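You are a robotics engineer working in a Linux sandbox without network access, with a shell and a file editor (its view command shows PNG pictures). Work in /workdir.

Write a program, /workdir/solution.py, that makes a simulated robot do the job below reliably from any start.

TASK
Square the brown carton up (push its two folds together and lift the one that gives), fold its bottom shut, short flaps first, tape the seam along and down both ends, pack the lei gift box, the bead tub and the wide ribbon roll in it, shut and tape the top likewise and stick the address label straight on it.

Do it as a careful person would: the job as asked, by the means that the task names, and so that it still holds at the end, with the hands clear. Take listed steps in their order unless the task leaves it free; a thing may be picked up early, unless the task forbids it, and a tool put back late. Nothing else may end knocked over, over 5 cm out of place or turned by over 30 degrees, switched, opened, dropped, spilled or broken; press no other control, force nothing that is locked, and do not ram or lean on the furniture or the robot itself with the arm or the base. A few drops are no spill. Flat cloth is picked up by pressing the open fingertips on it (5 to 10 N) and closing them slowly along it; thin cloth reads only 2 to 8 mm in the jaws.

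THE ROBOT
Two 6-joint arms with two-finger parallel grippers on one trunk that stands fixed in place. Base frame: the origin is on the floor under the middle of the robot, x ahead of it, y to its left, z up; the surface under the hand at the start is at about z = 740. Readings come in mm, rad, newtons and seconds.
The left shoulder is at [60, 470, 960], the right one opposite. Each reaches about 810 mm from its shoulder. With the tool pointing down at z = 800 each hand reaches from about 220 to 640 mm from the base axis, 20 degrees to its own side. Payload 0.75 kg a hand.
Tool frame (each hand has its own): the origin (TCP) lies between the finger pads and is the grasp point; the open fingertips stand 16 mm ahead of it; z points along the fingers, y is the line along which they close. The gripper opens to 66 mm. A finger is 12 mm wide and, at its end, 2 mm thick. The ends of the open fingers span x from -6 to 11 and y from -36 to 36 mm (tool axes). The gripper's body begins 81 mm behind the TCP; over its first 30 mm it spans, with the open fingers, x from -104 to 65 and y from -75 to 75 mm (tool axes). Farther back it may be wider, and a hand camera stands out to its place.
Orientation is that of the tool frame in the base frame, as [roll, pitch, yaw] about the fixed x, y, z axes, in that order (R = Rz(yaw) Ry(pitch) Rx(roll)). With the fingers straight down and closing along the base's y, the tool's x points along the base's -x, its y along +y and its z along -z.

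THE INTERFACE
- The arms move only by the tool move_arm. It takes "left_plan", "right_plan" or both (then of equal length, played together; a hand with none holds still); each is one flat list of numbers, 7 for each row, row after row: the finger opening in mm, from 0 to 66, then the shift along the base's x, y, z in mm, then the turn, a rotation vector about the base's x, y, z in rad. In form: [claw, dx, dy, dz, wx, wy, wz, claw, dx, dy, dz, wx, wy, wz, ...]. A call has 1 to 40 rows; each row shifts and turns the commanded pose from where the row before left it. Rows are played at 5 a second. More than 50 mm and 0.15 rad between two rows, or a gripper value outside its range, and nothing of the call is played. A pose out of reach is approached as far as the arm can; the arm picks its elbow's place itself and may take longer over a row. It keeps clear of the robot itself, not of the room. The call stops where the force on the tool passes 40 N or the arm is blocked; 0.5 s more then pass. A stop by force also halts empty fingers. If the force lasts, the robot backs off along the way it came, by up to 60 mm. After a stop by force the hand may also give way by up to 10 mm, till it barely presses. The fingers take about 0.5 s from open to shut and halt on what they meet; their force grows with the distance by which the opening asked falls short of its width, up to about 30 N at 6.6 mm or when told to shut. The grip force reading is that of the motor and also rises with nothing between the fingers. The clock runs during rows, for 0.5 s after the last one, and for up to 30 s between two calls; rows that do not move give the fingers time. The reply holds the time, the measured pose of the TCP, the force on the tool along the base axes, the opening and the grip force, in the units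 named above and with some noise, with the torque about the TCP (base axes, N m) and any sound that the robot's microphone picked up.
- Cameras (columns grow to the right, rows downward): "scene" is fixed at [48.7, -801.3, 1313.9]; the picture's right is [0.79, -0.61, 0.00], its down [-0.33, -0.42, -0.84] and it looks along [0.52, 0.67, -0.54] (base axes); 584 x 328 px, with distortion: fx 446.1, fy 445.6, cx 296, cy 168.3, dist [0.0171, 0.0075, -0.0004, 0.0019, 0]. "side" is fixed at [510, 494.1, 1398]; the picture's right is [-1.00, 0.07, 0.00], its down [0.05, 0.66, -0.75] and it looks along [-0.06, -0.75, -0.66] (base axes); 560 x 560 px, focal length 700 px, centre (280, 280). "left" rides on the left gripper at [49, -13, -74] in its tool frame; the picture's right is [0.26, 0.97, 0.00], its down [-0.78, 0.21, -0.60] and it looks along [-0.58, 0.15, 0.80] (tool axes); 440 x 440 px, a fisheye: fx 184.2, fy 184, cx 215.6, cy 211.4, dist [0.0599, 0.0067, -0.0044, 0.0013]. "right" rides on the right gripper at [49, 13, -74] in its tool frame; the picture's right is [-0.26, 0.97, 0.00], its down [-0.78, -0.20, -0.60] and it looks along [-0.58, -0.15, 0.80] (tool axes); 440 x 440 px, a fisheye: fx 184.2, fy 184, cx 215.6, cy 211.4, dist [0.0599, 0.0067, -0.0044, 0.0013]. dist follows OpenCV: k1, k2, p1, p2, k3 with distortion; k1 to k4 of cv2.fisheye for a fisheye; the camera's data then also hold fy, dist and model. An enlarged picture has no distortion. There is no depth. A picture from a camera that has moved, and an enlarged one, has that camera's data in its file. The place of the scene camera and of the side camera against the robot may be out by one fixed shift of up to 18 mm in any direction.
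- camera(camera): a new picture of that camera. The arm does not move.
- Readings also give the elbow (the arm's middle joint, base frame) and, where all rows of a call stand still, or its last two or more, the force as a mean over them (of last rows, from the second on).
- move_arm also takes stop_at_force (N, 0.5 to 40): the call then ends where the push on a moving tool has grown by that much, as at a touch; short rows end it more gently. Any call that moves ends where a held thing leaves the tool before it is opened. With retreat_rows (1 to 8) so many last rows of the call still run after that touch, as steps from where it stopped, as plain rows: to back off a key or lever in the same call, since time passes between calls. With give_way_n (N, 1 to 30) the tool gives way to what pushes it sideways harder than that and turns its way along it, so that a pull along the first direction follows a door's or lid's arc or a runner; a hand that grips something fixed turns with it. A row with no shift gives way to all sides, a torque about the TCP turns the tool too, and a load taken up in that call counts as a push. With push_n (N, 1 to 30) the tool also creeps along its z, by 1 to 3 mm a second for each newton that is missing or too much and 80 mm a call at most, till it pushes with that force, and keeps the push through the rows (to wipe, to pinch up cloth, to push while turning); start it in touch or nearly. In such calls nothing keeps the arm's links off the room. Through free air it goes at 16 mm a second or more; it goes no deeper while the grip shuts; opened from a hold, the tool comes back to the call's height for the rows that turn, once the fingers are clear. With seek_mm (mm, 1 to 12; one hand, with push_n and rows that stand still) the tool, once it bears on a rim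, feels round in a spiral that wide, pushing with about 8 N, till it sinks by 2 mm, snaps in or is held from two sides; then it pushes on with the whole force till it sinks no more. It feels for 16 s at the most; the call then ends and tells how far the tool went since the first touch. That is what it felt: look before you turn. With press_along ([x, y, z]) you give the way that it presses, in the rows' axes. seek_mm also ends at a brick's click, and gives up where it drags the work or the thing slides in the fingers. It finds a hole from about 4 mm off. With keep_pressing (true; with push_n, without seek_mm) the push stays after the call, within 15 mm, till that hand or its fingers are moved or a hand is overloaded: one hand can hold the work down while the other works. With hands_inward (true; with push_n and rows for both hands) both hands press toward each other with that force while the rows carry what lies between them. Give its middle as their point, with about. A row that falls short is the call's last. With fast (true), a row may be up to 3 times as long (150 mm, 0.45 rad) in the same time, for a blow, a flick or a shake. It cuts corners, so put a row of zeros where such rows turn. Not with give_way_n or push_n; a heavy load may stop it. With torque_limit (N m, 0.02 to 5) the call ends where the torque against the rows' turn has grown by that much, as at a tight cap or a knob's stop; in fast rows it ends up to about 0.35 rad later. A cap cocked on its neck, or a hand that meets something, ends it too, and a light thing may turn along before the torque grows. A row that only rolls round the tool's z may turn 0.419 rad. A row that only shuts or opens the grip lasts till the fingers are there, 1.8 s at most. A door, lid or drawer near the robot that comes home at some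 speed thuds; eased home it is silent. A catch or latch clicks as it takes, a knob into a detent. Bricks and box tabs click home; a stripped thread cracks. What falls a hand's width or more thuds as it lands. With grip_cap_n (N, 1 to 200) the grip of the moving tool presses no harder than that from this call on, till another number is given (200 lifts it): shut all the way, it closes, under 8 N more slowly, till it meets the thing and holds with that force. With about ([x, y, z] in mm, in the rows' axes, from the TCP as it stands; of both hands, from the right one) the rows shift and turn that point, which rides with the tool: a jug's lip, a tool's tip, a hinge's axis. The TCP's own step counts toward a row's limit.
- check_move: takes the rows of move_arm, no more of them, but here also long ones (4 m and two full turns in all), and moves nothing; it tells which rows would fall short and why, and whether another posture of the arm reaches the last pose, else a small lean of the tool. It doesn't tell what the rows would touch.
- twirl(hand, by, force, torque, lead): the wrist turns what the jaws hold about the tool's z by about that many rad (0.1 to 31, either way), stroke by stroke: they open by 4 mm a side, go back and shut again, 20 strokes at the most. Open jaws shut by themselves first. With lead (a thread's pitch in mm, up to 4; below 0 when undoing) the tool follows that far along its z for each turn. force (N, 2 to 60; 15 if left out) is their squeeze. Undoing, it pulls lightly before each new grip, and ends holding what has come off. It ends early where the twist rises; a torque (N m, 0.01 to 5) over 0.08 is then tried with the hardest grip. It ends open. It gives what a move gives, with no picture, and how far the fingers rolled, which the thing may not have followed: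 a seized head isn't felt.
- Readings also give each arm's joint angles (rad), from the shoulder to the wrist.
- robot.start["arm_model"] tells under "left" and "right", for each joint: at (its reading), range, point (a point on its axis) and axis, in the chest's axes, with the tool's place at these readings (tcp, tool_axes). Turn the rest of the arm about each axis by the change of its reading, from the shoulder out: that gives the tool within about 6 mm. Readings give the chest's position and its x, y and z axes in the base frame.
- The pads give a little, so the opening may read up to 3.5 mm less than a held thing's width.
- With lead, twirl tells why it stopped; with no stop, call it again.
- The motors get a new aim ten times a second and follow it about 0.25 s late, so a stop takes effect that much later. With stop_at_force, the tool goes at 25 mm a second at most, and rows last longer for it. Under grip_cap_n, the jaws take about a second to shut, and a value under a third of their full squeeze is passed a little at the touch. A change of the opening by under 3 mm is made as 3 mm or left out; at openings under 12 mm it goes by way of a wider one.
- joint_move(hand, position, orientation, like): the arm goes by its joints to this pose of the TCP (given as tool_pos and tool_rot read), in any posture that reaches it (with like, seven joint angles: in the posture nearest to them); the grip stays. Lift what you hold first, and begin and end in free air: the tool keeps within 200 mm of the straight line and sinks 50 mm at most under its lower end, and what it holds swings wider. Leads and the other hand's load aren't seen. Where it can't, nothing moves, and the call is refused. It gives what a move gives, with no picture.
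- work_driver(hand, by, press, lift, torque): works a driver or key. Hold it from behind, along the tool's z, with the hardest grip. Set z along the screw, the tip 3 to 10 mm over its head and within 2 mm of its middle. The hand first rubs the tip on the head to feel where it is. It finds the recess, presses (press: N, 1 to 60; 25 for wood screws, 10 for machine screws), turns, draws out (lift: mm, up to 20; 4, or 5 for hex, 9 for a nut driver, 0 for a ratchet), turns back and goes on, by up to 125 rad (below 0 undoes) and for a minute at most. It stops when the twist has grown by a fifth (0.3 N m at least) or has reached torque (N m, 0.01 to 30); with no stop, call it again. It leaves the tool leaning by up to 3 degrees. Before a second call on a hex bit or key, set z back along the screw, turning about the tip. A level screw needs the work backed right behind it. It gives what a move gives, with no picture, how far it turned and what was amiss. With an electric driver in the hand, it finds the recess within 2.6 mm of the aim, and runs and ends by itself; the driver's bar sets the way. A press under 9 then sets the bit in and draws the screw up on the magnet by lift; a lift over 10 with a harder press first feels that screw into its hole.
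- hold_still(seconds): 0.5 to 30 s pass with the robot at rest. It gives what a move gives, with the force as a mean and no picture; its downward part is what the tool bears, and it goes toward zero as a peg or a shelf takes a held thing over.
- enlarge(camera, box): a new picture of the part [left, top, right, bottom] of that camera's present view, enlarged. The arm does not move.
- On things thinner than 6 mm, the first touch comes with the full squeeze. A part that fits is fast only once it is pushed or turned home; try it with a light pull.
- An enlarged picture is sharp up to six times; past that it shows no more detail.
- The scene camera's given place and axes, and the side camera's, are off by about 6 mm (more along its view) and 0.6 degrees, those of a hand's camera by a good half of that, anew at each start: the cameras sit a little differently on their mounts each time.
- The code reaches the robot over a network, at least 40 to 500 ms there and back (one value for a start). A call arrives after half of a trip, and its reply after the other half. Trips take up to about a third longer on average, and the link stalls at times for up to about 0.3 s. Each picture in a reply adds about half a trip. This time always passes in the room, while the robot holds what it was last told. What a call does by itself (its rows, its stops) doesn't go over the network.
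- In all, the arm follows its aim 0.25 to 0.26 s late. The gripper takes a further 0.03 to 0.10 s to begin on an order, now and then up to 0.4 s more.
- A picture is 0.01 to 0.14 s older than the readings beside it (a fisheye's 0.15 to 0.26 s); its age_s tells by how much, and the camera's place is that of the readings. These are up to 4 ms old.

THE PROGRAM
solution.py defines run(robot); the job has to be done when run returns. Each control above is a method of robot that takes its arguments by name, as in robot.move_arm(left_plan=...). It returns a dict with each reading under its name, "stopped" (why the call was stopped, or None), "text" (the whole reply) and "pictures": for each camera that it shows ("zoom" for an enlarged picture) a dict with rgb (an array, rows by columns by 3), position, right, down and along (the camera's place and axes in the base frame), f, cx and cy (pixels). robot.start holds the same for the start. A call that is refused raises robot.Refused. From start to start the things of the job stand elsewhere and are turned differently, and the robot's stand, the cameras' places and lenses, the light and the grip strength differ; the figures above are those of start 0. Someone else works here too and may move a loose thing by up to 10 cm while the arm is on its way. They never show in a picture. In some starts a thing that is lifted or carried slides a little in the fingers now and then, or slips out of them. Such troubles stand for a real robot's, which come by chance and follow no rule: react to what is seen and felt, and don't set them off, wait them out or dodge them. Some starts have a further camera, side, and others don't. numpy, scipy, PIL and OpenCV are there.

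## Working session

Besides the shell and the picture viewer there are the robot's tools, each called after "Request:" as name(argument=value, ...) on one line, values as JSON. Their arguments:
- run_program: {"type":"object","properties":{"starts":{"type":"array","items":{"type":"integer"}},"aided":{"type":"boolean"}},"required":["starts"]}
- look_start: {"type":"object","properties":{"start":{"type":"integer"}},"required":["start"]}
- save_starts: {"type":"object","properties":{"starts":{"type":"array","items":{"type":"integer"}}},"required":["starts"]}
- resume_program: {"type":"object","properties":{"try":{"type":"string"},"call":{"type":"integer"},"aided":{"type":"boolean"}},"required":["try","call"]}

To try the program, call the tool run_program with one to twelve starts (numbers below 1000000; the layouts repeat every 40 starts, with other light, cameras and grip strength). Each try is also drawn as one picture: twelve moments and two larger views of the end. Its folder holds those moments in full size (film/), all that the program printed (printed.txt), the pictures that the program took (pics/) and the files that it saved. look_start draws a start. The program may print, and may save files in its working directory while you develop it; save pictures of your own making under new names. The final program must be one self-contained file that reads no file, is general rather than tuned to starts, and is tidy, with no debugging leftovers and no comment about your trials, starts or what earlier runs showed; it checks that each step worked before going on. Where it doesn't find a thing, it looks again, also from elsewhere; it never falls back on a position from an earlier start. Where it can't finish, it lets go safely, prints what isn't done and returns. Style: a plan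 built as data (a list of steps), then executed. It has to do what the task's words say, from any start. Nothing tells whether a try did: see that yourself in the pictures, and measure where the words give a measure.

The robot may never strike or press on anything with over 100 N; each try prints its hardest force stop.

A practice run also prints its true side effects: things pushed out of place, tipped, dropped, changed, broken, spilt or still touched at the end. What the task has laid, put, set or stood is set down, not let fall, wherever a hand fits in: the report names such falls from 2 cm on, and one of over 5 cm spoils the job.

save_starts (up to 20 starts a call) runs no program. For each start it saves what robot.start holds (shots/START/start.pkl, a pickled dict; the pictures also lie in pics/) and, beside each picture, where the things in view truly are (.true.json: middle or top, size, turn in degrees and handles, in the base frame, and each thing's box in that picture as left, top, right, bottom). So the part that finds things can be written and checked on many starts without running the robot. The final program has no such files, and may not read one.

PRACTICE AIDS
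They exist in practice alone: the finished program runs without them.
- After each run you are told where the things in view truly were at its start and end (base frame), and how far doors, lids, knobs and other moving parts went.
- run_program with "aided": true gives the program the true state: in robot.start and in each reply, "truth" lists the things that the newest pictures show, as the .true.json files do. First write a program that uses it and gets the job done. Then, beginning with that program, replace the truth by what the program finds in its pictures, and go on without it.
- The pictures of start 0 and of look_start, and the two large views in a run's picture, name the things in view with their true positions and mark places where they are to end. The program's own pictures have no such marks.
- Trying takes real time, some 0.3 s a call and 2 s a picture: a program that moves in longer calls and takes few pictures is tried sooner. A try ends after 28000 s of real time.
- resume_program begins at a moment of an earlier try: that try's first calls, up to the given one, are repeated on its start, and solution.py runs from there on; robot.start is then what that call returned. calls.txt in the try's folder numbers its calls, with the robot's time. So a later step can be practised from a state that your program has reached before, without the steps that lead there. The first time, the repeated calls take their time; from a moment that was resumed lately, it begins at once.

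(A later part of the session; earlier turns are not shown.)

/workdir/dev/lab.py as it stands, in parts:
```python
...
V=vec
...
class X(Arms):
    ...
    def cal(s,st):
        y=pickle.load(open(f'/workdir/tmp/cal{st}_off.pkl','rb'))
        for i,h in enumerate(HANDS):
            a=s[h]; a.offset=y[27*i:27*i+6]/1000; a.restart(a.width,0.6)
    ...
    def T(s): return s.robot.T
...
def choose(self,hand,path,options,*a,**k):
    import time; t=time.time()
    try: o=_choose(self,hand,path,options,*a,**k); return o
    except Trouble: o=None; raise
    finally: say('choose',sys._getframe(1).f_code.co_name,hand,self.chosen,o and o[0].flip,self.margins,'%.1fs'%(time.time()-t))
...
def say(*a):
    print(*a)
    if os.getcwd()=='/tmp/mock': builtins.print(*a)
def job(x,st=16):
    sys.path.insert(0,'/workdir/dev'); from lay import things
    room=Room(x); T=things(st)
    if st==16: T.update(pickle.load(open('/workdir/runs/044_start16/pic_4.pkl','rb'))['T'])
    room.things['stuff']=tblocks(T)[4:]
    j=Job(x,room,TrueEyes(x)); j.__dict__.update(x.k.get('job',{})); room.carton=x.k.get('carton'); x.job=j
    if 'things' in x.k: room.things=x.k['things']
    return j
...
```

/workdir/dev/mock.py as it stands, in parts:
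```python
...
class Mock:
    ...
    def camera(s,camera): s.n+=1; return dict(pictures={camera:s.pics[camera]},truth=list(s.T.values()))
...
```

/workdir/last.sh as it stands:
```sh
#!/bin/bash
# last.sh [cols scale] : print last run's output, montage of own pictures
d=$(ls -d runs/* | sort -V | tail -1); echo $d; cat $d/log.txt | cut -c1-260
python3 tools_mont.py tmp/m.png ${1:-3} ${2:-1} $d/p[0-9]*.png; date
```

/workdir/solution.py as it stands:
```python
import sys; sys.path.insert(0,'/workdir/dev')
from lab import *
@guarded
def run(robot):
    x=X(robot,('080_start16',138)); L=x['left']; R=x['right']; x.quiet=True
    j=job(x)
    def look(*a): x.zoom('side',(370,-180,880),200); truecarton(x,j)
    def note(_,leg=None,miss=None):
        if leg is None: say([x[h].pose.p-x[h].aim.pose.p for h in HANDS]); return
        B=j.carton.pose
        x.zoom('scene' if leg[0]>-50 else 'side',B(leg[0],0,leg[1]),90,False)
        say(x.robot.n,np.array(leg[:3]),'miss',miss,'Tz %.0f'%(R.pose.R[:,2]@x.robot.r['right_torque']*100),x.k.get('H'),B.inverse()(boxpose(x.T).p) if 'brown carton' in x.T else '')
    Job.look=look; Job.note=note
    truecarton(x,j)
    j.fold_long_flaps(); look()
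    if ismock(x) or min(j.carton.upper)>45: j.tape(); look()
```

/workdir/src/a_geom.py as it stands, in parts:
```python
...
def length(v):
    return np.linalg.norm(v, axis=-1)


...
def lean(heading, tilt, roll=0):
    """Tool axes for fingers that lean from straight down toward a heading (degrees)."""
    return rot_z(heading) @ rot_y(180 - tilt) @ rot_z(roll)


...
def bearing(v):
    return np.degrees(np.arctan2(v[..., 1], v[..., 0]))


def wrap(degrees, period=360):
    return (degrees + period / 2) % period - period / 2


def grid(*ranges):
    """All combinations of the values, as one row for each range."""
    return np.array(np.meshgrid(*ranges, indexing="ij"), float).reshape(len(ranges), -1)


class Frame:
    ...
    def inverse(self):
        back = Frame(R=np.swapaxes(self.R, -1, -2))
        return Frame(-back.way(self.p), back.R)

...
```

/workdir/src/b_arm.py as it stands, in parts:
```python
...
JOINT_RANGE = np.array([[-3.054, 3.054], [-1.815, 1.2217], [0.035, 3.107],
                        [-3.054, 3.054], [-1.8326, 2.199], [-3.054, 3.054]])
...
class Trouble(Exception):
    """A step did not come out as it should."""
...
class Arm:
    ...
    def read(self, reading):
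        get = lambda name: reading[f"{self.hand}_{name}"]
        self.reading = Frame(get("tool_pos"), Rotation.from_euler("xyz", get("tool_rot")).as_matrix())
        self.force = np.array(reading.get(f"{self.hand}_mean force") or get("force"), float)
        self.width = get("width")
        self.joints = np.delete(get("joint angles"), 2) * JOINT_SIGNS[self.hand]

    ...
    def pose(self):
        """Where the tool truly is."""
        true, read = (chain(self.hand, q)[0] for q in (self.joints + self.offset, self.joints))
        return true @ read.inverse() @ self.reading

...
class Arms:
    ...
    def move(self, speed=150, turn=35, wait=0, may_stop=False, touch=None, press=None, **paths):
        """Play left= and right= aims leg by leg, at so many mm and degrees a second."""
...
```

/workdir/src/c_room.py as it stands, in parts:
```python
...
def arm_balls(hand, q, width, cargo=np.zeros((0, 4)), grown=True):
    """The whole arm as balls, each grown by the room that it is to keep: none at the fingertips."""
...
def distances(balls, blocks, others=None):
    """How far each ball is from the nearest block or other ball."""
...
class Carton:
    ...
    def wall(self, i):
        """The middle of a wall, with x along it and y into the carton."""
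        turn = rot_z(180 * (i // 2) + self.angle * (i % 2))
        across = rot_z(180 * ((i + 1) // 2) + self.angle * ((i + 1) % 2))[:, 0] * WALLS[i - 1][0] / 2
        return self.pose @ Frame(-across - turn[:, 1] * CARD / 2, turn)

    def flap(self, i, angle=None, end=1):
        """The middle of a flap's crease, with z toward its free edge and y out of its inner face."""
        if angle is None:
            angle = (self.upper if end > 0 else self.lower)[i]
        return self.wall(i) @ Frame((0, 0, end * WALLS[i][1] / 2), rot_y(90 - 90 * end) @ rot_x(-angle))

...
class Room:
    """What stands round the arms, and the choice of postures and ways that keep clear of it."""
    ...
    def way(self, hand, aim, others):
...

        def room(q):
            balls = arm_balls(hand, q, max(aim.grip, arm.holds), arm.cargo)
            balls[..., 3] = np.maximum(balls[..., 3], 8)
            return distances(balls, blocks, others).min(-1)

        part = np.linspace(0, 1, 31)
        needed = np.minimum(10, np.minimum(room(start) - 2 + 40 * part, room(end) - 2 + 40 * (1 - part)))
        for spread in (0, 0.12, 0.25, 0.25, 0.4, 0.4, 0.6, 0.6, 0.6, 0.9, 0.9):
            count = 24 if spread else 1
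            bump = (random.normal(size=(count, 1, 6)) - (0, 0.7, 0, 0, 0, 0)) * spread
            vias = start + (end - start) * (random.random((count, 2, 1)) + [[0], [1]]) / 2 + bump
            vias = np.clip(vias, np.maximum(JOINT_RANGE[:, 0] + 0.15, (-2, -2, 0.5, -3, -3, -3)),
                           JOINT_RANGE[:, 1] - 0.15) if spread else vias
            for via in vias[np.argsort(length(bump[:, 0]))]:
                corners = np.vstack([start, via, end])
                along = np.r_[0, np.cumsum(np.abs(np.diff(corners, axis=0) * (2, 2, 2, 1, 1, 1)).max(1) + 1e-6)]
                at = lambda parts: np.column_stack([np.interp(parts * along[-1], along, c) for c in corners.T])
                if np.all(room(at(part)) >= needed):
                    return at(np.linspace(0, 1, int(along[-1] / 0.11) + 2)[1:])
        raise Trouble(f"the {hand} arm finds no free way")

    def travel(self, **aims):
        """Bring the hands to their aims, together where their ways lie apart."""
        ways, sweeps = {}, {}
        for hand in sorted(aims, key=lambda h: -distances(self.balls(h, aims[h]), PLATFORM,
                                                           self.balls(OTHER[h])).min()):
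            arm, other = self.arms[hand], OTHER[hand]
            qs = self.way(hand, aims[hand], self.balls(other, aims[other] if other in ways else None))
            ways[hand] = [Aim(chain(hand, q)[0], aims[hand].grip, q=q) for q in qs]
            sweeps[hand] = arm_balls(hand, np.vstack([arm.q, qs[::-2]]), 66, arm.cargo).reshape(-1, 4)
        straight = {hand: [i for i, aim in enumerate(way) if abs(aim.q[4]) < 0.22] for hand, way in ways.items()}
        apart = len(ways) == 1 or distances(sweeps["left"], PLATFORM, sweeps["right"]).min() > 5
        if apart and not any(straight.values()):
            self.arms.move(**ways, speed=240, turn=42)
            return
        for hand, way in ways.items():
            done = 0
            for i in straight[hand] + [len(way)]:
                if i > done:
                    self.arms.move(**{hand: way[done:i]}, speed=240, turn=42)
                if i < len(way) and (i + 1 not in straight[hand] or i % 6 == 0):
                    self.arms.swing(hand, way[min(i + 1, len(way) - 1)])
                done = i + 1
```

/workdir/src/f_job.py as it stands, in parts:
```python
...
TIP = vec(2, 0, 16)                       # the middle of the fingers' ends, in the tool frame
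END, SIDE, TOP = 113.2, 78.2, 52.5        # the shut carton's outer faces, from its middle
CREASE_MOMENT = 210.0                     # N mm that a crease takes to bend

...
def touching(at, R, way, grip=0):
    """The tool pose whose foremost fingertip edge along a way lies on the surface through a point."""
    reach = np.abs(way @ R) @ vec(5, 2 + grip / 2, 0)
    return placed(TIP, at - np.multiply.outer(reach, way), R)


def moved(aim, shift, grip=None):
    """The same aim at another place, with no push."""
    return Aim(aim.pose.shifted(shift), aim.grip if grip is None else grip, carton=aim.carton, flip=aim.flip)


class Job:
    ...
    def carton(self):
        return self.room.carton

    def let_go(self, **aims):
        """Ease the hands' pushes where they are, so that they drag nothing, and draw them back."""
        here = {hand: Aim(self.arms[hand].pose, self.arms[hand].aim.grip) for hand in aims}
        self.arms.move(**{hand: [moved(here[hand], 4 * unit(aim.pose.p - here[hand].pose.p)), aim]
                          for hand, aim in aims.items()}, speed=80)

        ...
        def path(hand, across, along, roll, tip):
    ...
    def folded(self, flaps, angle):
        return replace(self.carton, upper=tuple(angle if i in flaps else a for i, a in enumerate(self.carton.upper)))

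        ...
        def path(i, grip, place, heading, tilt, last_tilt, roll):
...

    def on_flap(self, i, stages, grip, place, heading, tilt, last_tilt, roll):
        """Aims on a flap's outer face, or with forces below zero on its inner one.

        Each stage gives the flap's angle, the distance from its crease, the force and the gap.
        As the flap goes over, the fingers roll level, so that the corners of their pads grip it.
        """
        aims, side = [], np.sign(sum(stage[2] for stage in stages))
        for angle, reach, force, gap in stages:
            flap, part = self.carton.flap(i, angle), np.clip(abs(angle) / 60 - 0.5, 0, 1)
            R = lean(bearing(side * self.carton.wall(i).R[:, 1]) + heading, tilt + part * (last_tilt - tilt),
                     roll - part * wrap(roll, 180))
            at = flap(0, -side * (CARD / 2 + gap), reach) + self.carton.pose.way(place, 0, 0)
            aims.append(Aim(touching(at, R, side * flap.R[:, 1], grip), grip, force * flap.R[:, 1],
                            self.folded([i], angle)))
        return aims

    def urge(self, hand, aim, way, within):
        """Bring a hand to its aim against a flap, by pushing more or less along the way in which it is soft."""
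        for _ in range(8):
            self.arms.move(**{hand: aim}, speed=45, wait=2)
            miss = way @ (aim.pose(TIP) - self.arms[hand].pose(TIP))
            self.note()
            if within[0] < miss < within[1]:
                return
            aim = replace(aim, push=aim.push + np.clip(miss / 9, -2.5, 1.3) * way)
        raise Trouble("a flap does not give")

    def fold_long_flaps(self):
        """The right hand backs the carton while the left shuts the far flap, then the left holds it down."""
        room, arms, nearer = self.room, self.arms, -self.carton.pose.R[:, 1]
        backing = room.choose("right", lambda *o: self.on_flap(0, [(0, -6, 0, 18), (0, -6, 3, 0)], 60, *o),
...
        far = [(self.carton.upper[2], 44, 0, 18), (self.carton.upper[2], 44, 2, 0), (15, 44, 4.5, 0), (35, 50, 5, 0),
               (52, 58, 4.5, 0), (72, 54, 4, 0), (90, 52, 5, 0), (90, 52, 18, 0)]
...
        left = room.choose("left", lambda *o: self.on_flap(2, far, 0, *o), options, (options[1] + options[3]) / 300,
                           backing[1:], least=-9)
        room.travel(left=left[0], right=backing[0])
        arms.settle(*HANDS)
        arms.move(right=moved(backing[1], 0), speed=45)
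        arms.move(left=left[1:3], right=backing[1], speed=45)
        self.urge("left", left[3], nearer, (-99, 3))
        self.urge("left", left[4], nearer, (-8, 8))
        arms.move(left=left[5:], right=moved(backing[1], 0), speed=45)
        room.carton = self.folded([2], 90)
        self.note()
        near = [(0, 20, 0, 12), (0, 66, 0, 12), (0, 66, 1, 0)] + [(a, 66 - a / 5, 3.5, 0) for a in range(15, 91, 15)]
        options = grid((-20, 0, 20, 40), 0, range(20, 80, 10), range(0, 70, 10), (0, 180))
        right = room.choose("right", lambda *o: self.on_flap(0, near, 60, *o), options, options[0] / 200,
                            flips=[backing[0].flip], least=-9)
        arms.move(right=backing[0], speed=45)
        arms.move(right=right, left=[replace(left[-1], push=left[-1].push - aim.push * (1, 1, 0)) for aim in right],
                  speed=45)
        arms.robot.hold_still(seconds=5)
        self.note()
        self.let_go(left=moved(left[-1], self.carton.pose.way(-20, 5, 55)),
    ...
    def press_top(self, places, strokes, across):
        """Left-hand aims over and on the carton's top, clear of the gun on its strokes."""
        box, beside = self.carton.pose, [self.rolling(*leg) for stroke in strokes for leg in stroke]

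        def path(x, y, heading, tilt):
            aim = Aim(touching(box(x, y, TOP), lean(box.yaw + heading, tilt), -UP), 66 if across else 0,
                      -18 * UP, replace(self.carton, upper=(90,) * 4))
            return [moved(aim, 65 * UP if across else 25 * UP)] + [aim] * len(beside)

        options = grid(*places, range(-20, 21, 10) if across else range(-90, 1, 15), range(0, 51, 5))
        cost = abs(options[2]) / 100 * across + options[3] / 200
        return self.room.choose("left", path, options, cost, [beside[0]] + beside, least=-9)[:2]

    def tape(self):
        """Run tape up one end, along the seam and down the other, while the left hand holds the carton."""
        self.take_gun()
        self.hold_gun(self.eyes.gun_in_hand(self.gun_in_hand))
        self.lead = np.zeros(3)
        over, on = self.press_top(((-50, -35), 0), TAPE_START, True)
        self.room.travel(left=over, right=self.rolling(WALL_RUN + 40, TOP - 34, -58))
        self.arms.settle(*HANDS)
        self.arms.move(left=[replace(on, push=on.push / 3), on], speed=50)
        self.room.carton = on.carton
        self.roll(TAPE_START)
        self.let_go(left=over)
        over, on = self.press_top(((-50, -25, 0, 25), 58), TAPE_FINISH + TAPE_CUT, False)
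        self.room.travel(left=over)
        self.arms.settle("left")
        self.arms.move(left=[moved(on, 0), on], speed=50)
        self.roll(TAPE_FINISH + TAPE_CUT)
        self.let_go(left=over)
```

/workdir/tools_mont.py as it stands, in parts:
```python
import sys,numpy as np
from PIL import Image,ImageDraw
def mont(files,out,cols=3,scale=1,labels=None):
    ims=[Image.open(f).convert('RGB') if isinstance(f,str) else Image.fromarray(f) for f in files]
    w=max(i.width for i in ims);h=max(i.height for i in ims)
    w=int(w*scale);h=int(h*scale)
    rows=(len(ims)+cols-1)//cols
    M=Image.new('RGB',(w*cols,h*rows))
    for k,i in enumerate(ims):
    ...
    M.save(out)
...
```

View /workdir/tmp/m.png

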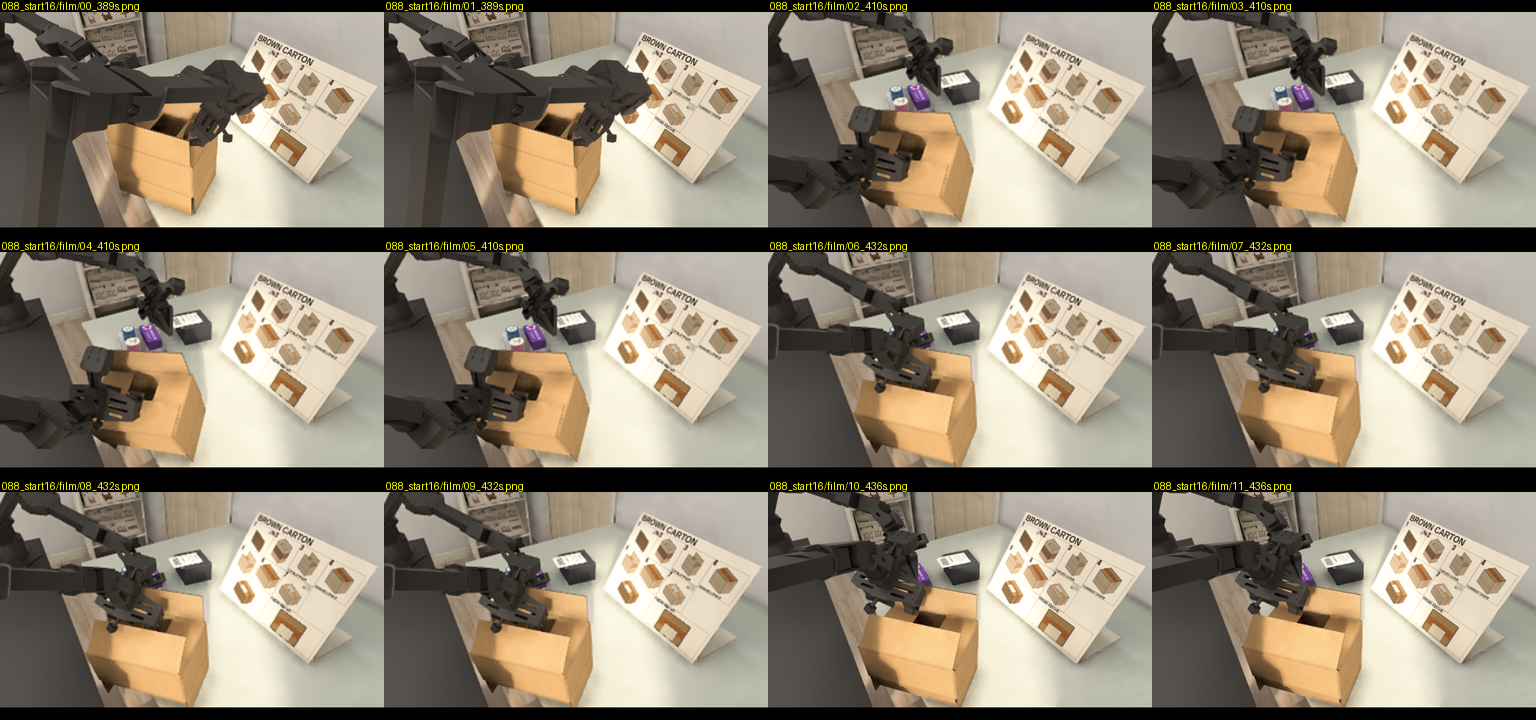

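```bash
cd /workdir
python3 - <<'E'
s=open('src/c_room.py').read()
a=s.index("        def room(q):"); b=s.index("    def travel(")
s=s[:a]+'''        def room(q):
            balls = arm_balls(hand, q, max(aim.grip, arm.holds), arm.cargo)
            balls[..., 3] = np.maximum(balls[..., 3], 10)
            return balls[..., :3], distances(balls, blocks, others)

        def clear(q):
            """Parts that begin or end close to something have to draw away from it steadily."""
            places, left = room(q)
            needed = [there - 2 + 0.15 * length(places - place) for place, there in ends]
            return np.all(left >= np.minimum(10, np.minimum(*needed)))

        ends = room(start), room(end)
        for spread in (0, 0.12, 0.12, 0.25, 0.25, 0.25, 0.4, 0.4, 0.4, 0.6, 0.6, 0.6, 0.9, 0.9):
            count = 40 if spread else 1
            bump = spread * (random.normal(size=(count, 1, 6)) + random.normal(size=(count, 2, 6)) / 3
                             - (0, 0.7, 0, 0, 0, 0))
            vias = start + (end - start) * abs([[0], [1]] - random.random((count, 2, 1)) ** 3 / 2) + bump
            vias = np.clip(vias, np.maximum(JOINT_RANGE[:, 0] + 0.15, (-2, -2, 0.5, -3, -3, -3)),
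                           JOINT_RANGE[:, 1] - 0.15) if spread else vias
            for via in vias[np.argsort(length(bump[:, 0]))]:
                corners = np.vstack([start, via, end])
                along = np.r_[0, np.cumsum(np.abs(np.diff(corners, axis=0) * (2, 2, 2, 1, 1, 1)).max(1) + 1e-6)]
                at = lambda parts: np.column_stack([np.interp(parts * along[-1], along, c) for c in corners.T])
                if all(clear(at(np.linspace(0, 1, n)[1:-1])) for n in (10, int(along[-1] / 0.035) + 3)):
                    steps = np.r_[0.3, 0.7, np.ones(int(along[-1] / 0.11)), 0.7, 0.3]
                    return at(np.cumsum(steps) / steps.sum())
        raise Trouble(f"the {hand} arm finds no free way")

'''+s[b:]
open('src/c_room.py','w').write(s)
E
time python3 dev/mock.py 16 | grep -v 'miss\|array'
```

```text
choose fold_long_flaps right [-25.   0.  60.   0.   0.] 1 [433.5  12.9  12.8  18.3] 0.0s
choose fold_long_flaps left [-25.  60.  50.  50. 260.] 1 [19.4 22.4 18.   5.4] 0.4s
choose fold_long_flaps right [-20.   0.  30.  20.   0.] 1 [245.1  17.9  37.3  12.3] 0.1s
call 148 right {'jump'} [ 45.  -1. 119.  -3.  45.  12.]
choose gun_grasp right [0.] 1 [133.6  28.6  11.8  38. ] 0.0s
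choose press_top left [-50.   0.   0.  45.] 1 [24.4 20.4 22.8 19.6] 0.1s
choose press_top left [-50.  58. -45.  50.] 1 [21.4 37.4 17.1 11.7] 0.1s
mock ok
real	0m5.320s
user	0m4.985s
sys	0m0.255s
```

```bash
cd /workdir; python3 - <<'E'
s=open('src/f_job.py').read()
s=s.replace('''        backing = room.choose("right", lambda *o: self.on_flap(0, [(0, -6, 0, 18), (0, -6, 3, 0)], 60, *o),
                              grid(-25, 0, range(30, 80, 10), 0, (0, 180)), beside=[], least=-9)
''','''        options = grid(-25, 0, range(30, 80, 10), 0, (0, 180))
        backing = room.choose("right", lambda *o: self.on_flap(0, [(0, -6, 0, 18), (0, -6, 3, 0)], 60, *o),
                              options, options[2] / 50, beside=[], least=-9)
''')
open('src/f_job.py','w').write(s)
E
python3 dev/mock.py 16 | grep -v 'miss\|array' | head -4
```

```text
choose fold_long_flaps right [-25.   0.  30.   0.   0.] 1 [331.9  11.7  33.3   6.7] 0.0s
choose fold_long_flaps left [-25.  60.  50.  50. 260.] 1 [19.4 22.4 18.   5.4] 0.4s
choose fold_long_flaps right [-20.   0.  30.  20.   0.] 1 [245.1  17.9  37.3  12.3] 0.1s
choose gun_grasp right [0.] 1 [133.6  28.6  11.8  38. ] 0.0s
```

Request:
resume_program(try="080_start16", call=138, aided=true)

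```text
start 16: the program ran to its end; ended at 426 s after 19 calls; force stops 0; side effects: order carton is still touched; order carton back bottom is still touched; picture: runs/089_start16/film.png
truly, at the start (base frame, mm): brown carton middle [479.0, -87.0, 742.0], turned -92.0 degrees; lei gift box middle [495.0, 193.0, 763.0], turned -97.0 degrees; brown carton inside top [434.0, -86.0, 818.0], turned -92.0 degrees; bead tub middle [427.0, 246.0, 767.0], turned -99.0 degrees; wide ribbon roll middle [414.0, 165.0, 764.0], turned -109.0 degrees; address label middle [626.0, 151.0, 815.0], turned -99.0 degrees; order tray middle [455.0, 199.0, 746.0], turned -99.0 degrees; brown carton front bottom flap middle [390.0, -84.0, 742.0], turned to 0.0 degrees (shut 90.0, open 0.0); brown carton back bottom flap middle [386.0, -234.0, 751.0], turned to 0.0 degrees (shut 90.0, open 0.0); brown carton left bottom flap middle [395.0, -49.0, 748.0], turned to 0.0 degrees (shut 90.0, open 0.0); brown carton right bottom flap middle [388.0, -269.0, 744.0], turned to -0.0 degrees (shut 90.0, open 0.0); brown carton back wall middle [474.0, -237.0, 751.0], turned to 178.0 degrees (shut 90.0, open 0.0); brown carton left wall middle [480.0, -52.0, 748.0], turned to 2.0 degrees (shut 90.0, open 0.0); brown carton right wall middle [473.0, -272.0, 744.0], turned to 2.0 degrees (shut 90.0, open 0.0); label feeder middle [651.0, 146.0, 777.0], turned -99.0 degrees; brown carton left top flap middle [565.0, -54.0, 748.0], turned to 0.0 degrees (shut 90.0, open 0.0)
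truly, at the end (base frame, mm): brown carton middle [315.0, -247.0, 867.0], turned -53.0 degrees; lei gift box middle [495.0, 193.0, 763.0], turned -97.0 degrees; brown carton inside top [376.0, -201.0, 911.0], turned -53.0 degrees; bead tub middle [427.0, 246.0, 767.0], turned -99.0 degrees; wide ribbon roll middle [414.0, 165.0, 764.0], turned -109.0 degrees; address label middle [626.0, 151.0, 815.0], turned -99.0 degrees; brown carton front bottom flap middle [315.0, -246.0, 955.0], turned to 0.2 degrees (shut 90.0, open 0.0); brown carton back bottom flap middle [413.0, -177.0, 936.0], turned to 60.6 degrees (shut 90.0, open 0.0); brown carton left bottom flap middle [332.0, -143.0, 915.0], turned to 87.2 degrees (shut 90.0, open 0.0); brown carton back wall middle [439.0, -157.0, 867.0], turned to 91.2 degrees (shut 90.0, open 0.0); brown carton left wall middle [310.0, -112.0, 866.0], turned to 88.8 degrees (shut 90.0, open 0.0); brown carton right bottom flap middle [422.0, -260.0, 914.0], turned to 88.4 degrees (shut 90.0, open 0.0); brown carton front top flap middle [315.0, -246.0, 778.0], turned to 1.3 degrees (shut 90.0, open 0.0); brown carton right wall middle [444.0, -291.0, 867.0], turned to 88.8 degrees (shut 90.0, open 0.0); brown carton left top flap middle [310.0, -112.0, 781.0], turned to -0.0 degrees (shut 90.0, open 0.0); brown carton back top flap middle [439.0, -157.0, 778.0], turned to 1.4 degrees (shut 90.0, open 0.0)
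truly, parts that move: brown carton front bottom flap turns from 90 (shut) to 0 (open) degrees: 0 at the start, 0 to 0.2 on the way, 0.2 at the end; brown carton back bottom flap turns from 90 (shut) to 0 (open) degrees: 0 at the start, -1.1 to 63 on the way, 60.6 at the end; brown carton left bottom flap turns from 90 (shut) to 0 (open) degrees: 0 at the start, 0 to 87.4 on the way, 87.2 at the end; brown carton right bottom flap turns from 90 (shut) to 0 (open) degrees: -0 at the start, -0 to 88.5 on the way, 88.4 at the end; brown carton back wall turns from 90 (shut) to 0 (open) degrees: 178 at the start, 90.2 to 178 on the way, 91.2 at the end; brown carton left wall turns from 90 (shut) to 0 (open) degrees: 2 at the start, 2 to 89.8 on the way, 88.8 at the end; brown carton right wall turns from 90 (shut) to 0 (open) degrees: 2 at the start, 2 to 89.8 on the way, 88.8 at the end; brown carton left top flap turns from 90 (shut) to 0 (open) degrees: 0 at the start, 0 to 0 on the way, -0 at the end
```

```bash
cd /workdir; ./last.sh 5 0.42
```

```text
runs/089_start16
  carton [ 375. -201.  866.] -54.0 [0.2, 83.7, -1.1, 84.4]
choose fold_long_flaps right [-25.   0.  30.   0.   0.] 1 [331.1  11.8  33.5   6.7] 0.0s
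choose fold_long_flaps left [-25.  60.  50.  50. 260.] 1 [21.5 21.9 18.6  5.4] 0.4s
[array([21.9, 15.8, -2.6]), array([1.8, 3. , 2.1])]
[array([20.4, 15.1, -4.9]), array([1.3, 3.2, 1.7])]
[array([ 4.3,  6.4, -3.3]), array([1.1, 3. , 1.5])]
[array([-1.7,  4.6, -3.8]), array([1. , 3. , 1.4])]
[array([16. , 11.7, -0.2]), array([1. , 3.1, 1.4])]
[array([14.1, 10.8, -2.4]), array([1.1, 3.2, 1.4])]
[array([11. ,  9.3, -2.2]), array([1.1, 3.2, 1.4])]
[array([-10.9,  -0.2,  -5.1]), array([1.1, 3.2, 1.4])]
[array([-13.,  -2.,  -5.]), array([1.2, 3.3, 1.5])]
[array([-12. ,  -2.3,  -3.8]), array([1.4, 3.5, 1.7])]
[array([-10.4,  -2.8,  -3.1]), array([2. , 3.6, 2.2])]
[array([-9.8, -2.5, -3. ]), array([2.1, 3.8, 2.4])]
ENDED a flap does not give
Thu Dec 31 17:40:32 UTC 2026Traceback (most recent call last):
  File "/workdir/tools_mont.py", line 16, in <module>
    mont(sys.argv[4:],sys.argv[1],int(sys.argv[2]),float(sys.argv[3]))
    ~~~~^^^^^^^^^^^^^^^^^^^^^^^^^^^^^^^^^^^^^^^^^^^^^^^^^^^^^^^^^^^^^^
  File "/workdir/tools_mont.py", line 4, in mont
    ims=[Image.open(f).convert('RGB') if isinstance(f,str) else Image.fromarray(f) for f in files]
         ~~~~~~~~~~^^^
    fp = builtins.open(filename, "rb")
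FileNotFoundError: [Errno 2] No such file or directory: 'runs/089_start16/p[0-9]*.png'
```

```bash
cd /workdir
python3 - <<'E'
s=open('src/f_job.py').read()
a=s.index("    def urge("); b=s.index("    def fold_long_flaps(")
s=s[:a]+'''    def bend(self, hand, i, angles, aims):
        """Take a flap through its angles; the soft arm is led only a little ahead of where its tip has got to."""
        crease, way, reached, boost = self.carton.flap(i, 0).inverse(), np.sign(angles[-1] - angles[0]), angles[0], 1
        for _ in range(12):
            ahead = np.abs(angles - reached - 26 * way).argmin()
            self.arms.move(**{hand: replace(aims[ahead], push=boost * aims[ahead].push)}, speed=50, wait=1)
            _, y, z = crease(self.arms[hand].pose(TIP))
            before, reached = reached, bearing(vec(z, y)) + 5 * way
            self.note(None, (reached, np.hypot(y, z)))
            if way * (angles[-1] - reached) < 10:
                return
            boost = min(boost + 0.3, 2.2) if way * (reached - before) < 6 else 1
        raise Trouble("a flap does not give")

'''+s[b:]
a=s.index("        far = ["); b=s.index("        options = grid(-25, range(0, 91")
s=s[:a]+'''        angles = np.linspace(self.carton.upper[2], 90, 12)
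        far = [(angles[0], 50, 0, 18)] + [(a, 50 + max(0, 6 - abs(a - 40) / 7), 5.5, 0) for a in angles]
        far += [(90, 50, 18, 0)]
'''+s[b:]
a=s.index("        arms.move(left=left[1:3]"); b=s.index("        room.carton = self.folded([2], 90)")
s=s[:a]+'''        arms.move(left=moved(left[1], 0), right=backing[1], speed=45)
        self.bend("left", 2, angles, left[1:])
        arms.move(left=left[-2:], right=moved(backing[1], 0), speed=45)
'''+s[b:]
s=s.replace("        arms.move(right=moved(backing[1], 0), speed=45)\n","").replace("(0, -6, 3, 0)]","(0, -6, 1, 0)]")
open('src/f_job.py','w').write(s)
E
sed -i 's/if leg is None: say(\[x\[h\].pose.p-x\[h\].aim.pose.p for h in HANDS\])/if leg is None: say([x[h].pose.p-x[h].aim.pose.p for h in HANDS],np.round(miss or 0))/' solution.py
python3 dev/mock.py 16 | grep -v 'miss\|array' | tail -8
```

```text
choose fold_long_flaps right [-25.   0.  30.   0.   0.] 1 [331.9  11.7  33.3   6.7] 0.0s
choose fold_long_flaps left [-25.  60.  60.  50. 260.] 1 [30.4 18.1 18.   5.9] 0.5s
choose fold_long_flaps right [-20.   0.  30.  20.   0.] 1 [245.1  17.9  37.3  12.9] 0.1s
choose gun_grasp right [0.] 1 [133.6  28.6  11.8  38. ] 0.0s
choose press_top left [-50.   0.   0.  45.] 1 [24.4 20.4 22.8 19.6] 0.1s
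choose press_top left [-50.  58. -45.  50.] 1 [21.4 37.4 17.1 11.7] 0.1s
mock ok
```

Request:
resume_program(try="080_start16", call=138, aided=true)

```text
start 16: the program ran to its end; ended at 433 s after 17 calls; force stops 0; side effects: none; picture: runs/090_start16/film.png
truly, at the start (base frame, mm): brown carton middle [479.0, -87.0, 742.0], turned -92.0 degrees; lei gift box middle [495.0, 193.0, 763.0], turned -97.0 degrees; brown carton inside top [434.0, -86.0, 818.0], turned -92.0 degrees; bead tub middle [427.0, 246.0, 767.0], turned -99.0 degrees; wide ribbon roll middle [414.0, 165.0, 764.0], turned -109.0 degrees; address label middle [626.0, 151.0, 815.0], turned -99.0 degrees; order tray middle [455.0, 199.0, 746.0], turned -99.0 degrees; brown carton front bottom flap middle [390.0, -84.0, 742.0], turned to 0.0 degrees (shut 90.0, open 0.0); brown carton back bottom flap middle [386.0, -234.0, 751.0], turned to 0.0 degrees (shut 90.0, open 0.0); brown carton left bottom flap middle [395.0, -49.0, 748.0], turned to 0.0 degrees (shut 90.0, open 0.0); brown carton right bottom flap middle [388.0, -269.0, 744.0], turned to -0.0 degrees (shut 90.0, open 0.0); brown carton back wall middle [474.0, -237.0, 751.0], turned to 178.0 degrees (shut 90.0, open 0.0); brown carton left wall middle [480.0, -52.0, 748.0], turned to 2.0 degrees (shut 90.0, open 0.0); brown carton right wall middle [473.0, -272.0, 744.0], turned to 2.0 degrees (shut 90.0, open 0.0); label feeder middle [651.0, 146.0, 777.0], turned -99.0 degrees; brown carton left top flap middle [565.0, -54.0, 748.0], turned to 0.0 degrees (shut 90.0, open 0.0)
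truly, at the end (base frame, mm): brown carton middle [328.0, -235.0, 866.0], turned -53.0 degrees; lei gift box middle [495.0, 193.0, 763.0], turned -97.0 degrees; brown carton inside top [389.0, -188.0, 911.0], turned -53.0 degrees; bead tub middle [427.0, 246.0, 767.0], turned -99.0 degrees; wide ribbon roll middle [414.0, 165.0, 764.0], turned -109.0 degrees; address label middle [626.0, 151.0, 815.0], turned -99.0 degrees; brown carton front bottom flap middle [347.0, -221.0, 948.0], turned to 37.3 degrees (shut 90.0, open 0.0); brown carton left bottom flap middle [345.0, -133.0, 915.0], turned to 88.0 degrees (shut 90.0, open 0.0); brown carton back bottom flap middle [429.0, -164.0, 940.0], turned to 53.3 degrees (shut 90.0, open 0.0); brown carton left wall middle [323.0, -101.0, 866.0], turned to 88.0 degrees (shut 90.0, open 0.0); brown carton right bottom flap middle [437.0, -248.0, 914.0], turned to 88.6 degrees (shut 90.0, open 0.0); brown carton back wall middle [453.0, -146.0, 866.0], turned to 92.0 degrees (shut 90.0, open 0.0); brown carton right wall middle [459.0, -279.0, 866.0], turned to 88.0 degrees (shut 90.0, open 0.0); brown carton left top flap middle [323.0, -101.0, 782.0], turned to -0.0 degrees (shut 90.0, open 0.0); brown carton front top flap middle [328.0, -235.0, 778.0], turned to -1.0 degrees (shut 90.0, open 0.0); brown carton back top flap middle [453.0, -146.0, 778.0], turned to 1.4 degrees (shut 90.0, open 0.0)
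truly, parts that move: brown carton front bottom flap turns from 90 (shut) to 0 (open) degrees: 0 at the start, 0 to 66.5 on the way, 37.3 at the end; brown carton back bottom flap turns from 90 (shut) to 0 (open) degrees: 0 at the start, -1.1 to 90.5 on the way, 53.3 at the end; brown carton left bottom flap turns from 90 (shut) to 0 (open) degrees: 0 at the start, 0 to 92.3 on the way, 88 at the end; brown carton right bottom flap turns from 90 (shut) to 0 (open) degrees: -0 at the start, -0 to 94.3 on the way, 88.6 at the end; brown carton back wall turns from 90 (shut) to 0 (open) degrees: 178 at the start, 90.2 to 178 on the way, 92 at the end; brown carton left wall turns from 90 (shut) to 0 (open) degrees: 2 at the start, 2 to 89.8 on the way, 88 at the end; brown carton right wall turns from 90 (shut) to 0 (open) degrees: 2 at the start, 2 to 89.8 on the way, 88 at the end; brown carton left top flap turns from 90 (shut) to 0 (open) degrees: 0 at the start, 0 to 0 on the way, -0 at the end
```

```bash
cd /workdir; ./last.sh 6 0.42
```

```text
runs/090_start16
  carton [ 375. -201.  866.] -54.0 [0.2, 83.7, -1.1, 84.4]
choose fold_long_flaps right [-25.   0.  30.   0.   0.] 1 [331.1  11.8  33.5   6.7] 0.0s
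choose fold_long_flaps left [-25.  60.  50.  50. 260.] 1 [20.  22.  18.6  6.5] 0.6s
[array([10.7,  8.4, -2.7]), array([ 0.4,  0.9, -0.5])] [ 8. 49.]
[array([16.6, 12.5, -0.6]), array([ 0.3,  0.9, -0.6])] [ 9. 49.]
[array([ 2. ,  5.6, -2.2]), array([ 0.3,  0.6, -0.9])] [27. 51.]
[array([ 1.3,  3.2, -3.5]), array([ 0.5,  0.8, -0.7])] [60. 49.]
[array([-1.3,  0.8, -0.3]), array([ 1. ,  1.2, -0.3])] [89. 51.]
[array([-6.2,  2.4, -0.6]), array([ 0.6,  0.1, -0.9])] 0
choose fold_long_flaps right [-20.   0.  30.  30.   0.] 1 [269.7  13.5  37.4  18.7] 0.1s
[array([-13. ,   2.4,  -4.7]), array([ 4.9,  5.6, 15.7])] 0
155 TRUTH Bb=53.3 Bf=37.3 Bl=88 Br=88.6 wl=88 wr=88 carton[328, -235, 866] y-53 t90
  carton [ 389.2 -188.9  866. ] -53.0 [37.3, 88.6, 53.3, 88.0]
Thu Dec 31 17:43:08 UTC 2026
```

```bash
cd /workdir
cp solution.py tmp/tape_exp.py
cat > solution.py <<'E'
import sys; sys.path.insert(0,'/workdir/dev')
from lab import *
@guarded
def run(robot):
    x=X(robot); x.cal(16); R_=x['right']; x.quiet=True; j=job(x); j.room.carton=None
    def where(): x.robot.camera(camera='side'); return np.mean([x.T[n]['centre'] for n in ('brown carton','brown carton back wall')],0)
    s=1
    for head,tilt,roll,grip in [(90,15,0,0),(90,25,0,0),(90,35,0,0),(90,45,0,0),(90,55,0,0),(90,45,0,66),(90,45,20,0),(90,30,45,0),(90,15,90,0),(90,15,180,0),(90,25,180,0),(90,35,180,0)]:
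        R=lean(head,tilt,roll); A=lambda d,z,f: Aim(touching(V(476+d*.8,-175+d*.6,749+z),R,-UP,grip),grip,-f*UP)
        j.room.travel(right=A(-10*s,30,0)); x.move(right=[A(-10*s,0,0),A(-10*s,0,10)],speed=40,wait=1); p=R_.pose(TIP); c=where()
        x.move(right=A(10*s,0,10),speed=40,wait=1,may_stop=True)
        say(tilt,roll,grip,R_.pose(TIP)-p,where()-c,R_.force)
        j.let_go(right=A(10*s,30,0)); s=-s
E
python3 dev/mock.py 16 | grep -v '^[0-9]'
```

```text
mock ok
```

Request:
run_program(starts=[16], aided=true)

```text
start 16: the program ran to its end; ended at 104 s after 72 calls; force stops 0; side effects: none; picture: runs/091_start16/film.png
truly, at the start (base frame, mm): brown carton middle [479.0, -87.0, 742.0], turned -92.0 degrees; lei gift box middle [495.0, 193.0, 763.0], turned -97.0 degrees; brown carton inside top [434.0, -86.0, 818.0], turned -92.0 degrees; bead tub middle [427.0, 246.0, 767.0], turned -99.0 degrees; wide ribbon roll middle [414.0, 165.0, 764.0], turned -109.0 degrees; address label middle [626.0, 151.0, 815.0], turned -99.0 degrees; order tray middle [455.0, 199.0, 746.0], turned -99.0 degrees; brown carton front bottom flap middle [390.0, -84.0, 742.0], turned to 0.0 degrees (shut 90.0, open 0.0); brown carton back bottom flap middle [386.0, -234.0, 751.0], turned to 0.0 degrees (shut 90.0, open 0.0); brown carton left bottom flap middle [395.0, -49.0, 748.0], turned to 0.0 degrees (shut 90.0, open 0.0); brown carton right bottom flap middle [388.0, -269.0, 744.0], turned to -0.0 degrees (shut 90.0, open 0.0); brown carton back wall middle [474.0, -237.0, 751.0], turned to 178.0 degrees (shut 90.0, open 0.0); brown carton left wall middle [480.0, -52.0, 748.0], turned to 2.0 degrees (shut 90.0, open 0.0); brown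 carton right wall middle [473.0, -272.0, 744.0], turned to 2.0 degrees (shut 90.0, open 0.0); label feeder middle [651.0, 146.0, 777.0], turned -99.0 degrees; brown carton left top flap middle [565.0, -54.0, 748.0], turned to 0.0 degrees (shut 90.0, open 0.0)
truly, at the end (base frame, mm): brown carton middle [485.0, -95.0, 742.0], turned -94.0 degrees; lei gift box middle [495.0, 193.0, 763.0], turned -97.0 degrees; brown carton inside top [440.0, -92.0, 818.0], turned -94.0 degrees; bead tub middle [427.0, 246.0, 767.0], turned -99.0 degrees; wide ribbon roll middle [414.0, 165.0, 764.0], turned -109.0 degrees; address label middle [626.0, 151.0, 815.0], turned -99.0 degrees; brown carton back wall middle [474.0, -244.0, 751.0], turned to 178.0 degrees (shut 90.0, open 0.0); brown carton right wall middle [472.0, -280.0, 744.0], turned to 2.0 degrees (shut 90.0, open 0.0); brown carton back bottom flap middle [386.0, -238.0, 751.0], turned to 0.0 degrees (shut 90.0, open 0.0); brown carton back top flap middle [563.0, -251.0, 751.0], turned to 0.0 degrees (shut 90.0, open 0.0); brown carton right bottom flap middle [387.0, -274.0, 744.0], turned to -0.0 degrees (shut 90.0, open 0.0); brown carton front bottom flap middle [396.0, -89.0, 742.0], turned to 0.0 degrees (shut 90.0, open 0.0); brown carton right top flap middle [557.0, -285.0, 744.0], turned to -0.0 degrees (shut 90.0, open 0.0); brown carton left wall middle [487.0, -60.0, 748.0], turned to 2.0 degrees (shut 90.0, open 0.0); brown carton front top flap middle [573.0, -101.0, 742.0], turned to 0.0 degrees (shut 90.0, open 0.0); brown carton left bottom flap middle [402.0, -54.0, 748.0], turned to 0.0 degrees (shut 90.0, open 0.0)
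truly, parts that move: brown carton front bottom flap turns from 90 (shut) to 0 (open) degrees: 0 at the start, 0 to 0 on the way, 0 at the end; brown carton back bottom flap turns from 90 (shut) to 0 (open) degrees: 0 at the start, 0 to 0 on the way, 0 at the end; brown carton left bottom flap turns from 90 (shut) to 0 (open) degrees: 0 at the start, 0 to 0 on the way, 0 at the end; brown carton right bottom flap turns from 90 (shut) to 0 (open) degrees: -0 at the start, -0 to -0 on the way, -0 at the end; brown carton back wall turns from 90 (shut) to 0 (open) degrees: 178 at the start, 178 to 178 on the way, 178 at the end; brown carton left wall turns from 90 (shut) to 0 (open) degrees: 2 at the start, 2 to 2 on the way, 2 at the end; brown carton right wall turns from 90 (shut) to 0 (open) degrees: 2 at the start, 2 to 2 on the way, 2 at the end; brown carton left top flap turns from 90 (shut) to 0 (open) degrees: 0 at the start, 0 to 0 on the way, 0 at the end
```

```bash
cd /workdir; cat $(ls -d runs/* | sort -V | tail -1)/log.txt
```

```text
15 0 0 [12.9  9.  -0.1] [12.5  8.5  0. ] [-8.6 -6.  22. ]
25 0 0 [-13.  -10.2   0.3] [-13. -10.   0.] [6.5 3.7 8. ]
35 0 0 [16.4 10.6 -0. ] [16.5 11.   0. ] [-10.   -6.9  23.8]
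45 0 0 [-10.7 -10.8   0.3] [-10. -11.   0.] [6.4 3.4 8.4]
55 0 0 [18.  11.2  0.2] [0. 0. 0.] [-1.3 -0.9 18.9]
45 0 66 [-11.  -10.5   0.2] [-11. -10.   0.] [6.3 3.7 8.3]
45 20 0 [15.9 10.6  0.3] [16.  10.5  0. ] [-8.7 -5.1 22.1]
30 45 0 [-14.5  -9.9   0.1] [-14.5 -10.    0. ] [5.2 3.6 7.7]
15 90 0 [11.9  8.7  0.2] [12.  9.  0.] [-9.2 -6.5 21.5]
15 180 0 [-15.  -10.5   0.2] [-15. -10.   0.] [5.3 4.  6.3]
25 180 0 [12.1  9.1 -0.4] [12.   8.5  0. ] [-8.  -5.5 20.1]
35 180 0 [-12.5 -10.4   0.2] [-12.5 -10.5   0. ] [6.6 2.4 6.9]
```

```bash
cd /workdir
python3 - <<'E'
s=open('src/f_job.py').read()
s=s.replace("def on_flap(self, i, stages, grip, place, heading, tilt, last_tilt, roll):","def on_flap(self, i, stages, grip, place, heading, last_heading, tilt, last_tilt, roll):")
s=s.replace("        As the flap goes over, the fingers roll level, so that the corners of their pads grip it.\n","")
s=s.replace('''            R = lean(bearing(side * self.carton.wall(i).R[:, 1]) + heading, tilt + part * (last_tilt - tilt),
                     roll - part * wrap(roll, 180))
''','''            R = lean(bearing(side * self.carton.wall(i).R[:, 1]) + heading + part * (last_heading - heading),
                     tilt + part * (last_tilt - tilt), roll)
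''')
s=s.replace("options = grid(-25, 0, range(30, 80, 10), 0, (0, 180))","options = grid(-45, 0, 0, range(30, 80, 10), 0, (0, 180))").replace("options, options[2] / 50, beside=[]","options, options[3] / 50, beside=[]")
s=s.replace("options = grid(-25, range(0, 91, 15), range(30, 61, 10), range(30, 61, 5), range(0, 360, 20))","options = grid(-45, range(0, 76, 15), (45, 60, 75), range(30, 61, 10), (30, 35, GRIPPING), range(0, 360, 20))").replace("(options[1] + options[3]) / 300","(options[1] + options[4]) / 300")
s=s.replace("grid((-20, 0, 20, 40), 0, range(20, 80, 10)","grid((-40, -20, 0, 20), 0, 0, range(20, 80, 10)")
s=s.replace("range(-90, 1, 15), range(0, 51, 5))","range(-90, 1, 15),\n                       range(0, GRIPPING + 1, 5), range(0, 360, 180 if across else 20))").replace("def path(x, y, heading, tilt):","def path(x, y, heading, tilt, roll):").replace("lean(box.yaw + heading, tilt), -UP)","lean(box.yaw + heading, tilt, roll), -UP)")
s=s.replace("CREASE_MOMENT = 210.0 ","GRIPPING = 40                             # fingertips that lean farther than this slide on card\nCREASE_MOMENT = 210.0 ")
s=s.replace("self.press_top(((-50, -35), 0)","self.press_top(((-80, -65, -50), 0)").replace("self.press_top(((-50, -25, 0, 25), 58)","self.press_top(((-80, -65, -50, -25, 0), 58)")
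open('src/f_job.py','w').write(s)
E
cp tmp/tape_exp.py solution.py; python3 dev/mock.py 16 | grep -v 'miss\|array' | tail -8
```

```text
choose fold_long_flaps right [-45.   0.   0.  30.   0.   0.] 1 [327.1  12.8  34.4   6.7] 0.0s
choose fold_long_flaps left [-45.  45.  75.  60.  40. 260.] 1 [27.  22.  18.4 13.6] 0.2s
choose fold_long_flaps right [-40.   0.   0.  30.  30. 180.] 1 [270.6  13.8  15.3  16.1] 0.1s
call 149 right {'jump', 'limit[5]'} [  50.  -11.  125.  -11.   38. -157.]
choose gun_grasp right [0.] 1 [133.6  28.6  11.8  38. ] 0.0s
choose press_top left [-80.   0.   0.  40.   0.] 1 [35.  23.9 27.2 21.7] 0.1s
choose press_top left [-80.  58. -45.  40. 200.] 1 [28.7 41.  22.   9.9] 0.7s
mock ok
```

```bash
cd /workdir; python3 - <<'E'
s=open('src/f_job.py').read()
s=s.replace("grid(-45, 0, 0, range(30, 80, 10), 0, (0, 180))","grid(-45, 0, 0, range(30, 80, 10), 0, 0)").replace("range(20, 80, 10), range(0, 70, 10), (0, 180))","range(20, 80, 10), range(0, 70, 10), 0)")
open('src/f_job.py','w').write(s)
E
python3 dev/mock.py 16 | grep -v 'miss\|array' | tail -6
```

```text
choose fold_long_flaps left [-45.  45.  75.  60.  40. 260.] 1 [27.  22.  18.4 13.6] 0.2s
choose fold_long_flaps right [-40.   0.   0.  20.  30.   0.] 1 [233.6  14.2  45.9  10.1] 0.1s
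choose gun_grasp right [0.] 1 [133.6  28.6  11.8  38. ] 0.0s
choose press_top left [-80.   0.   0.  40.   0.] 1 [35.  23.9 27.2 21.7] 0.1s
choose press_top left [-80.  58. -45.  40. 200.] 1 [28.7 41.  22.   9.9] 0.7s
mock ok
```

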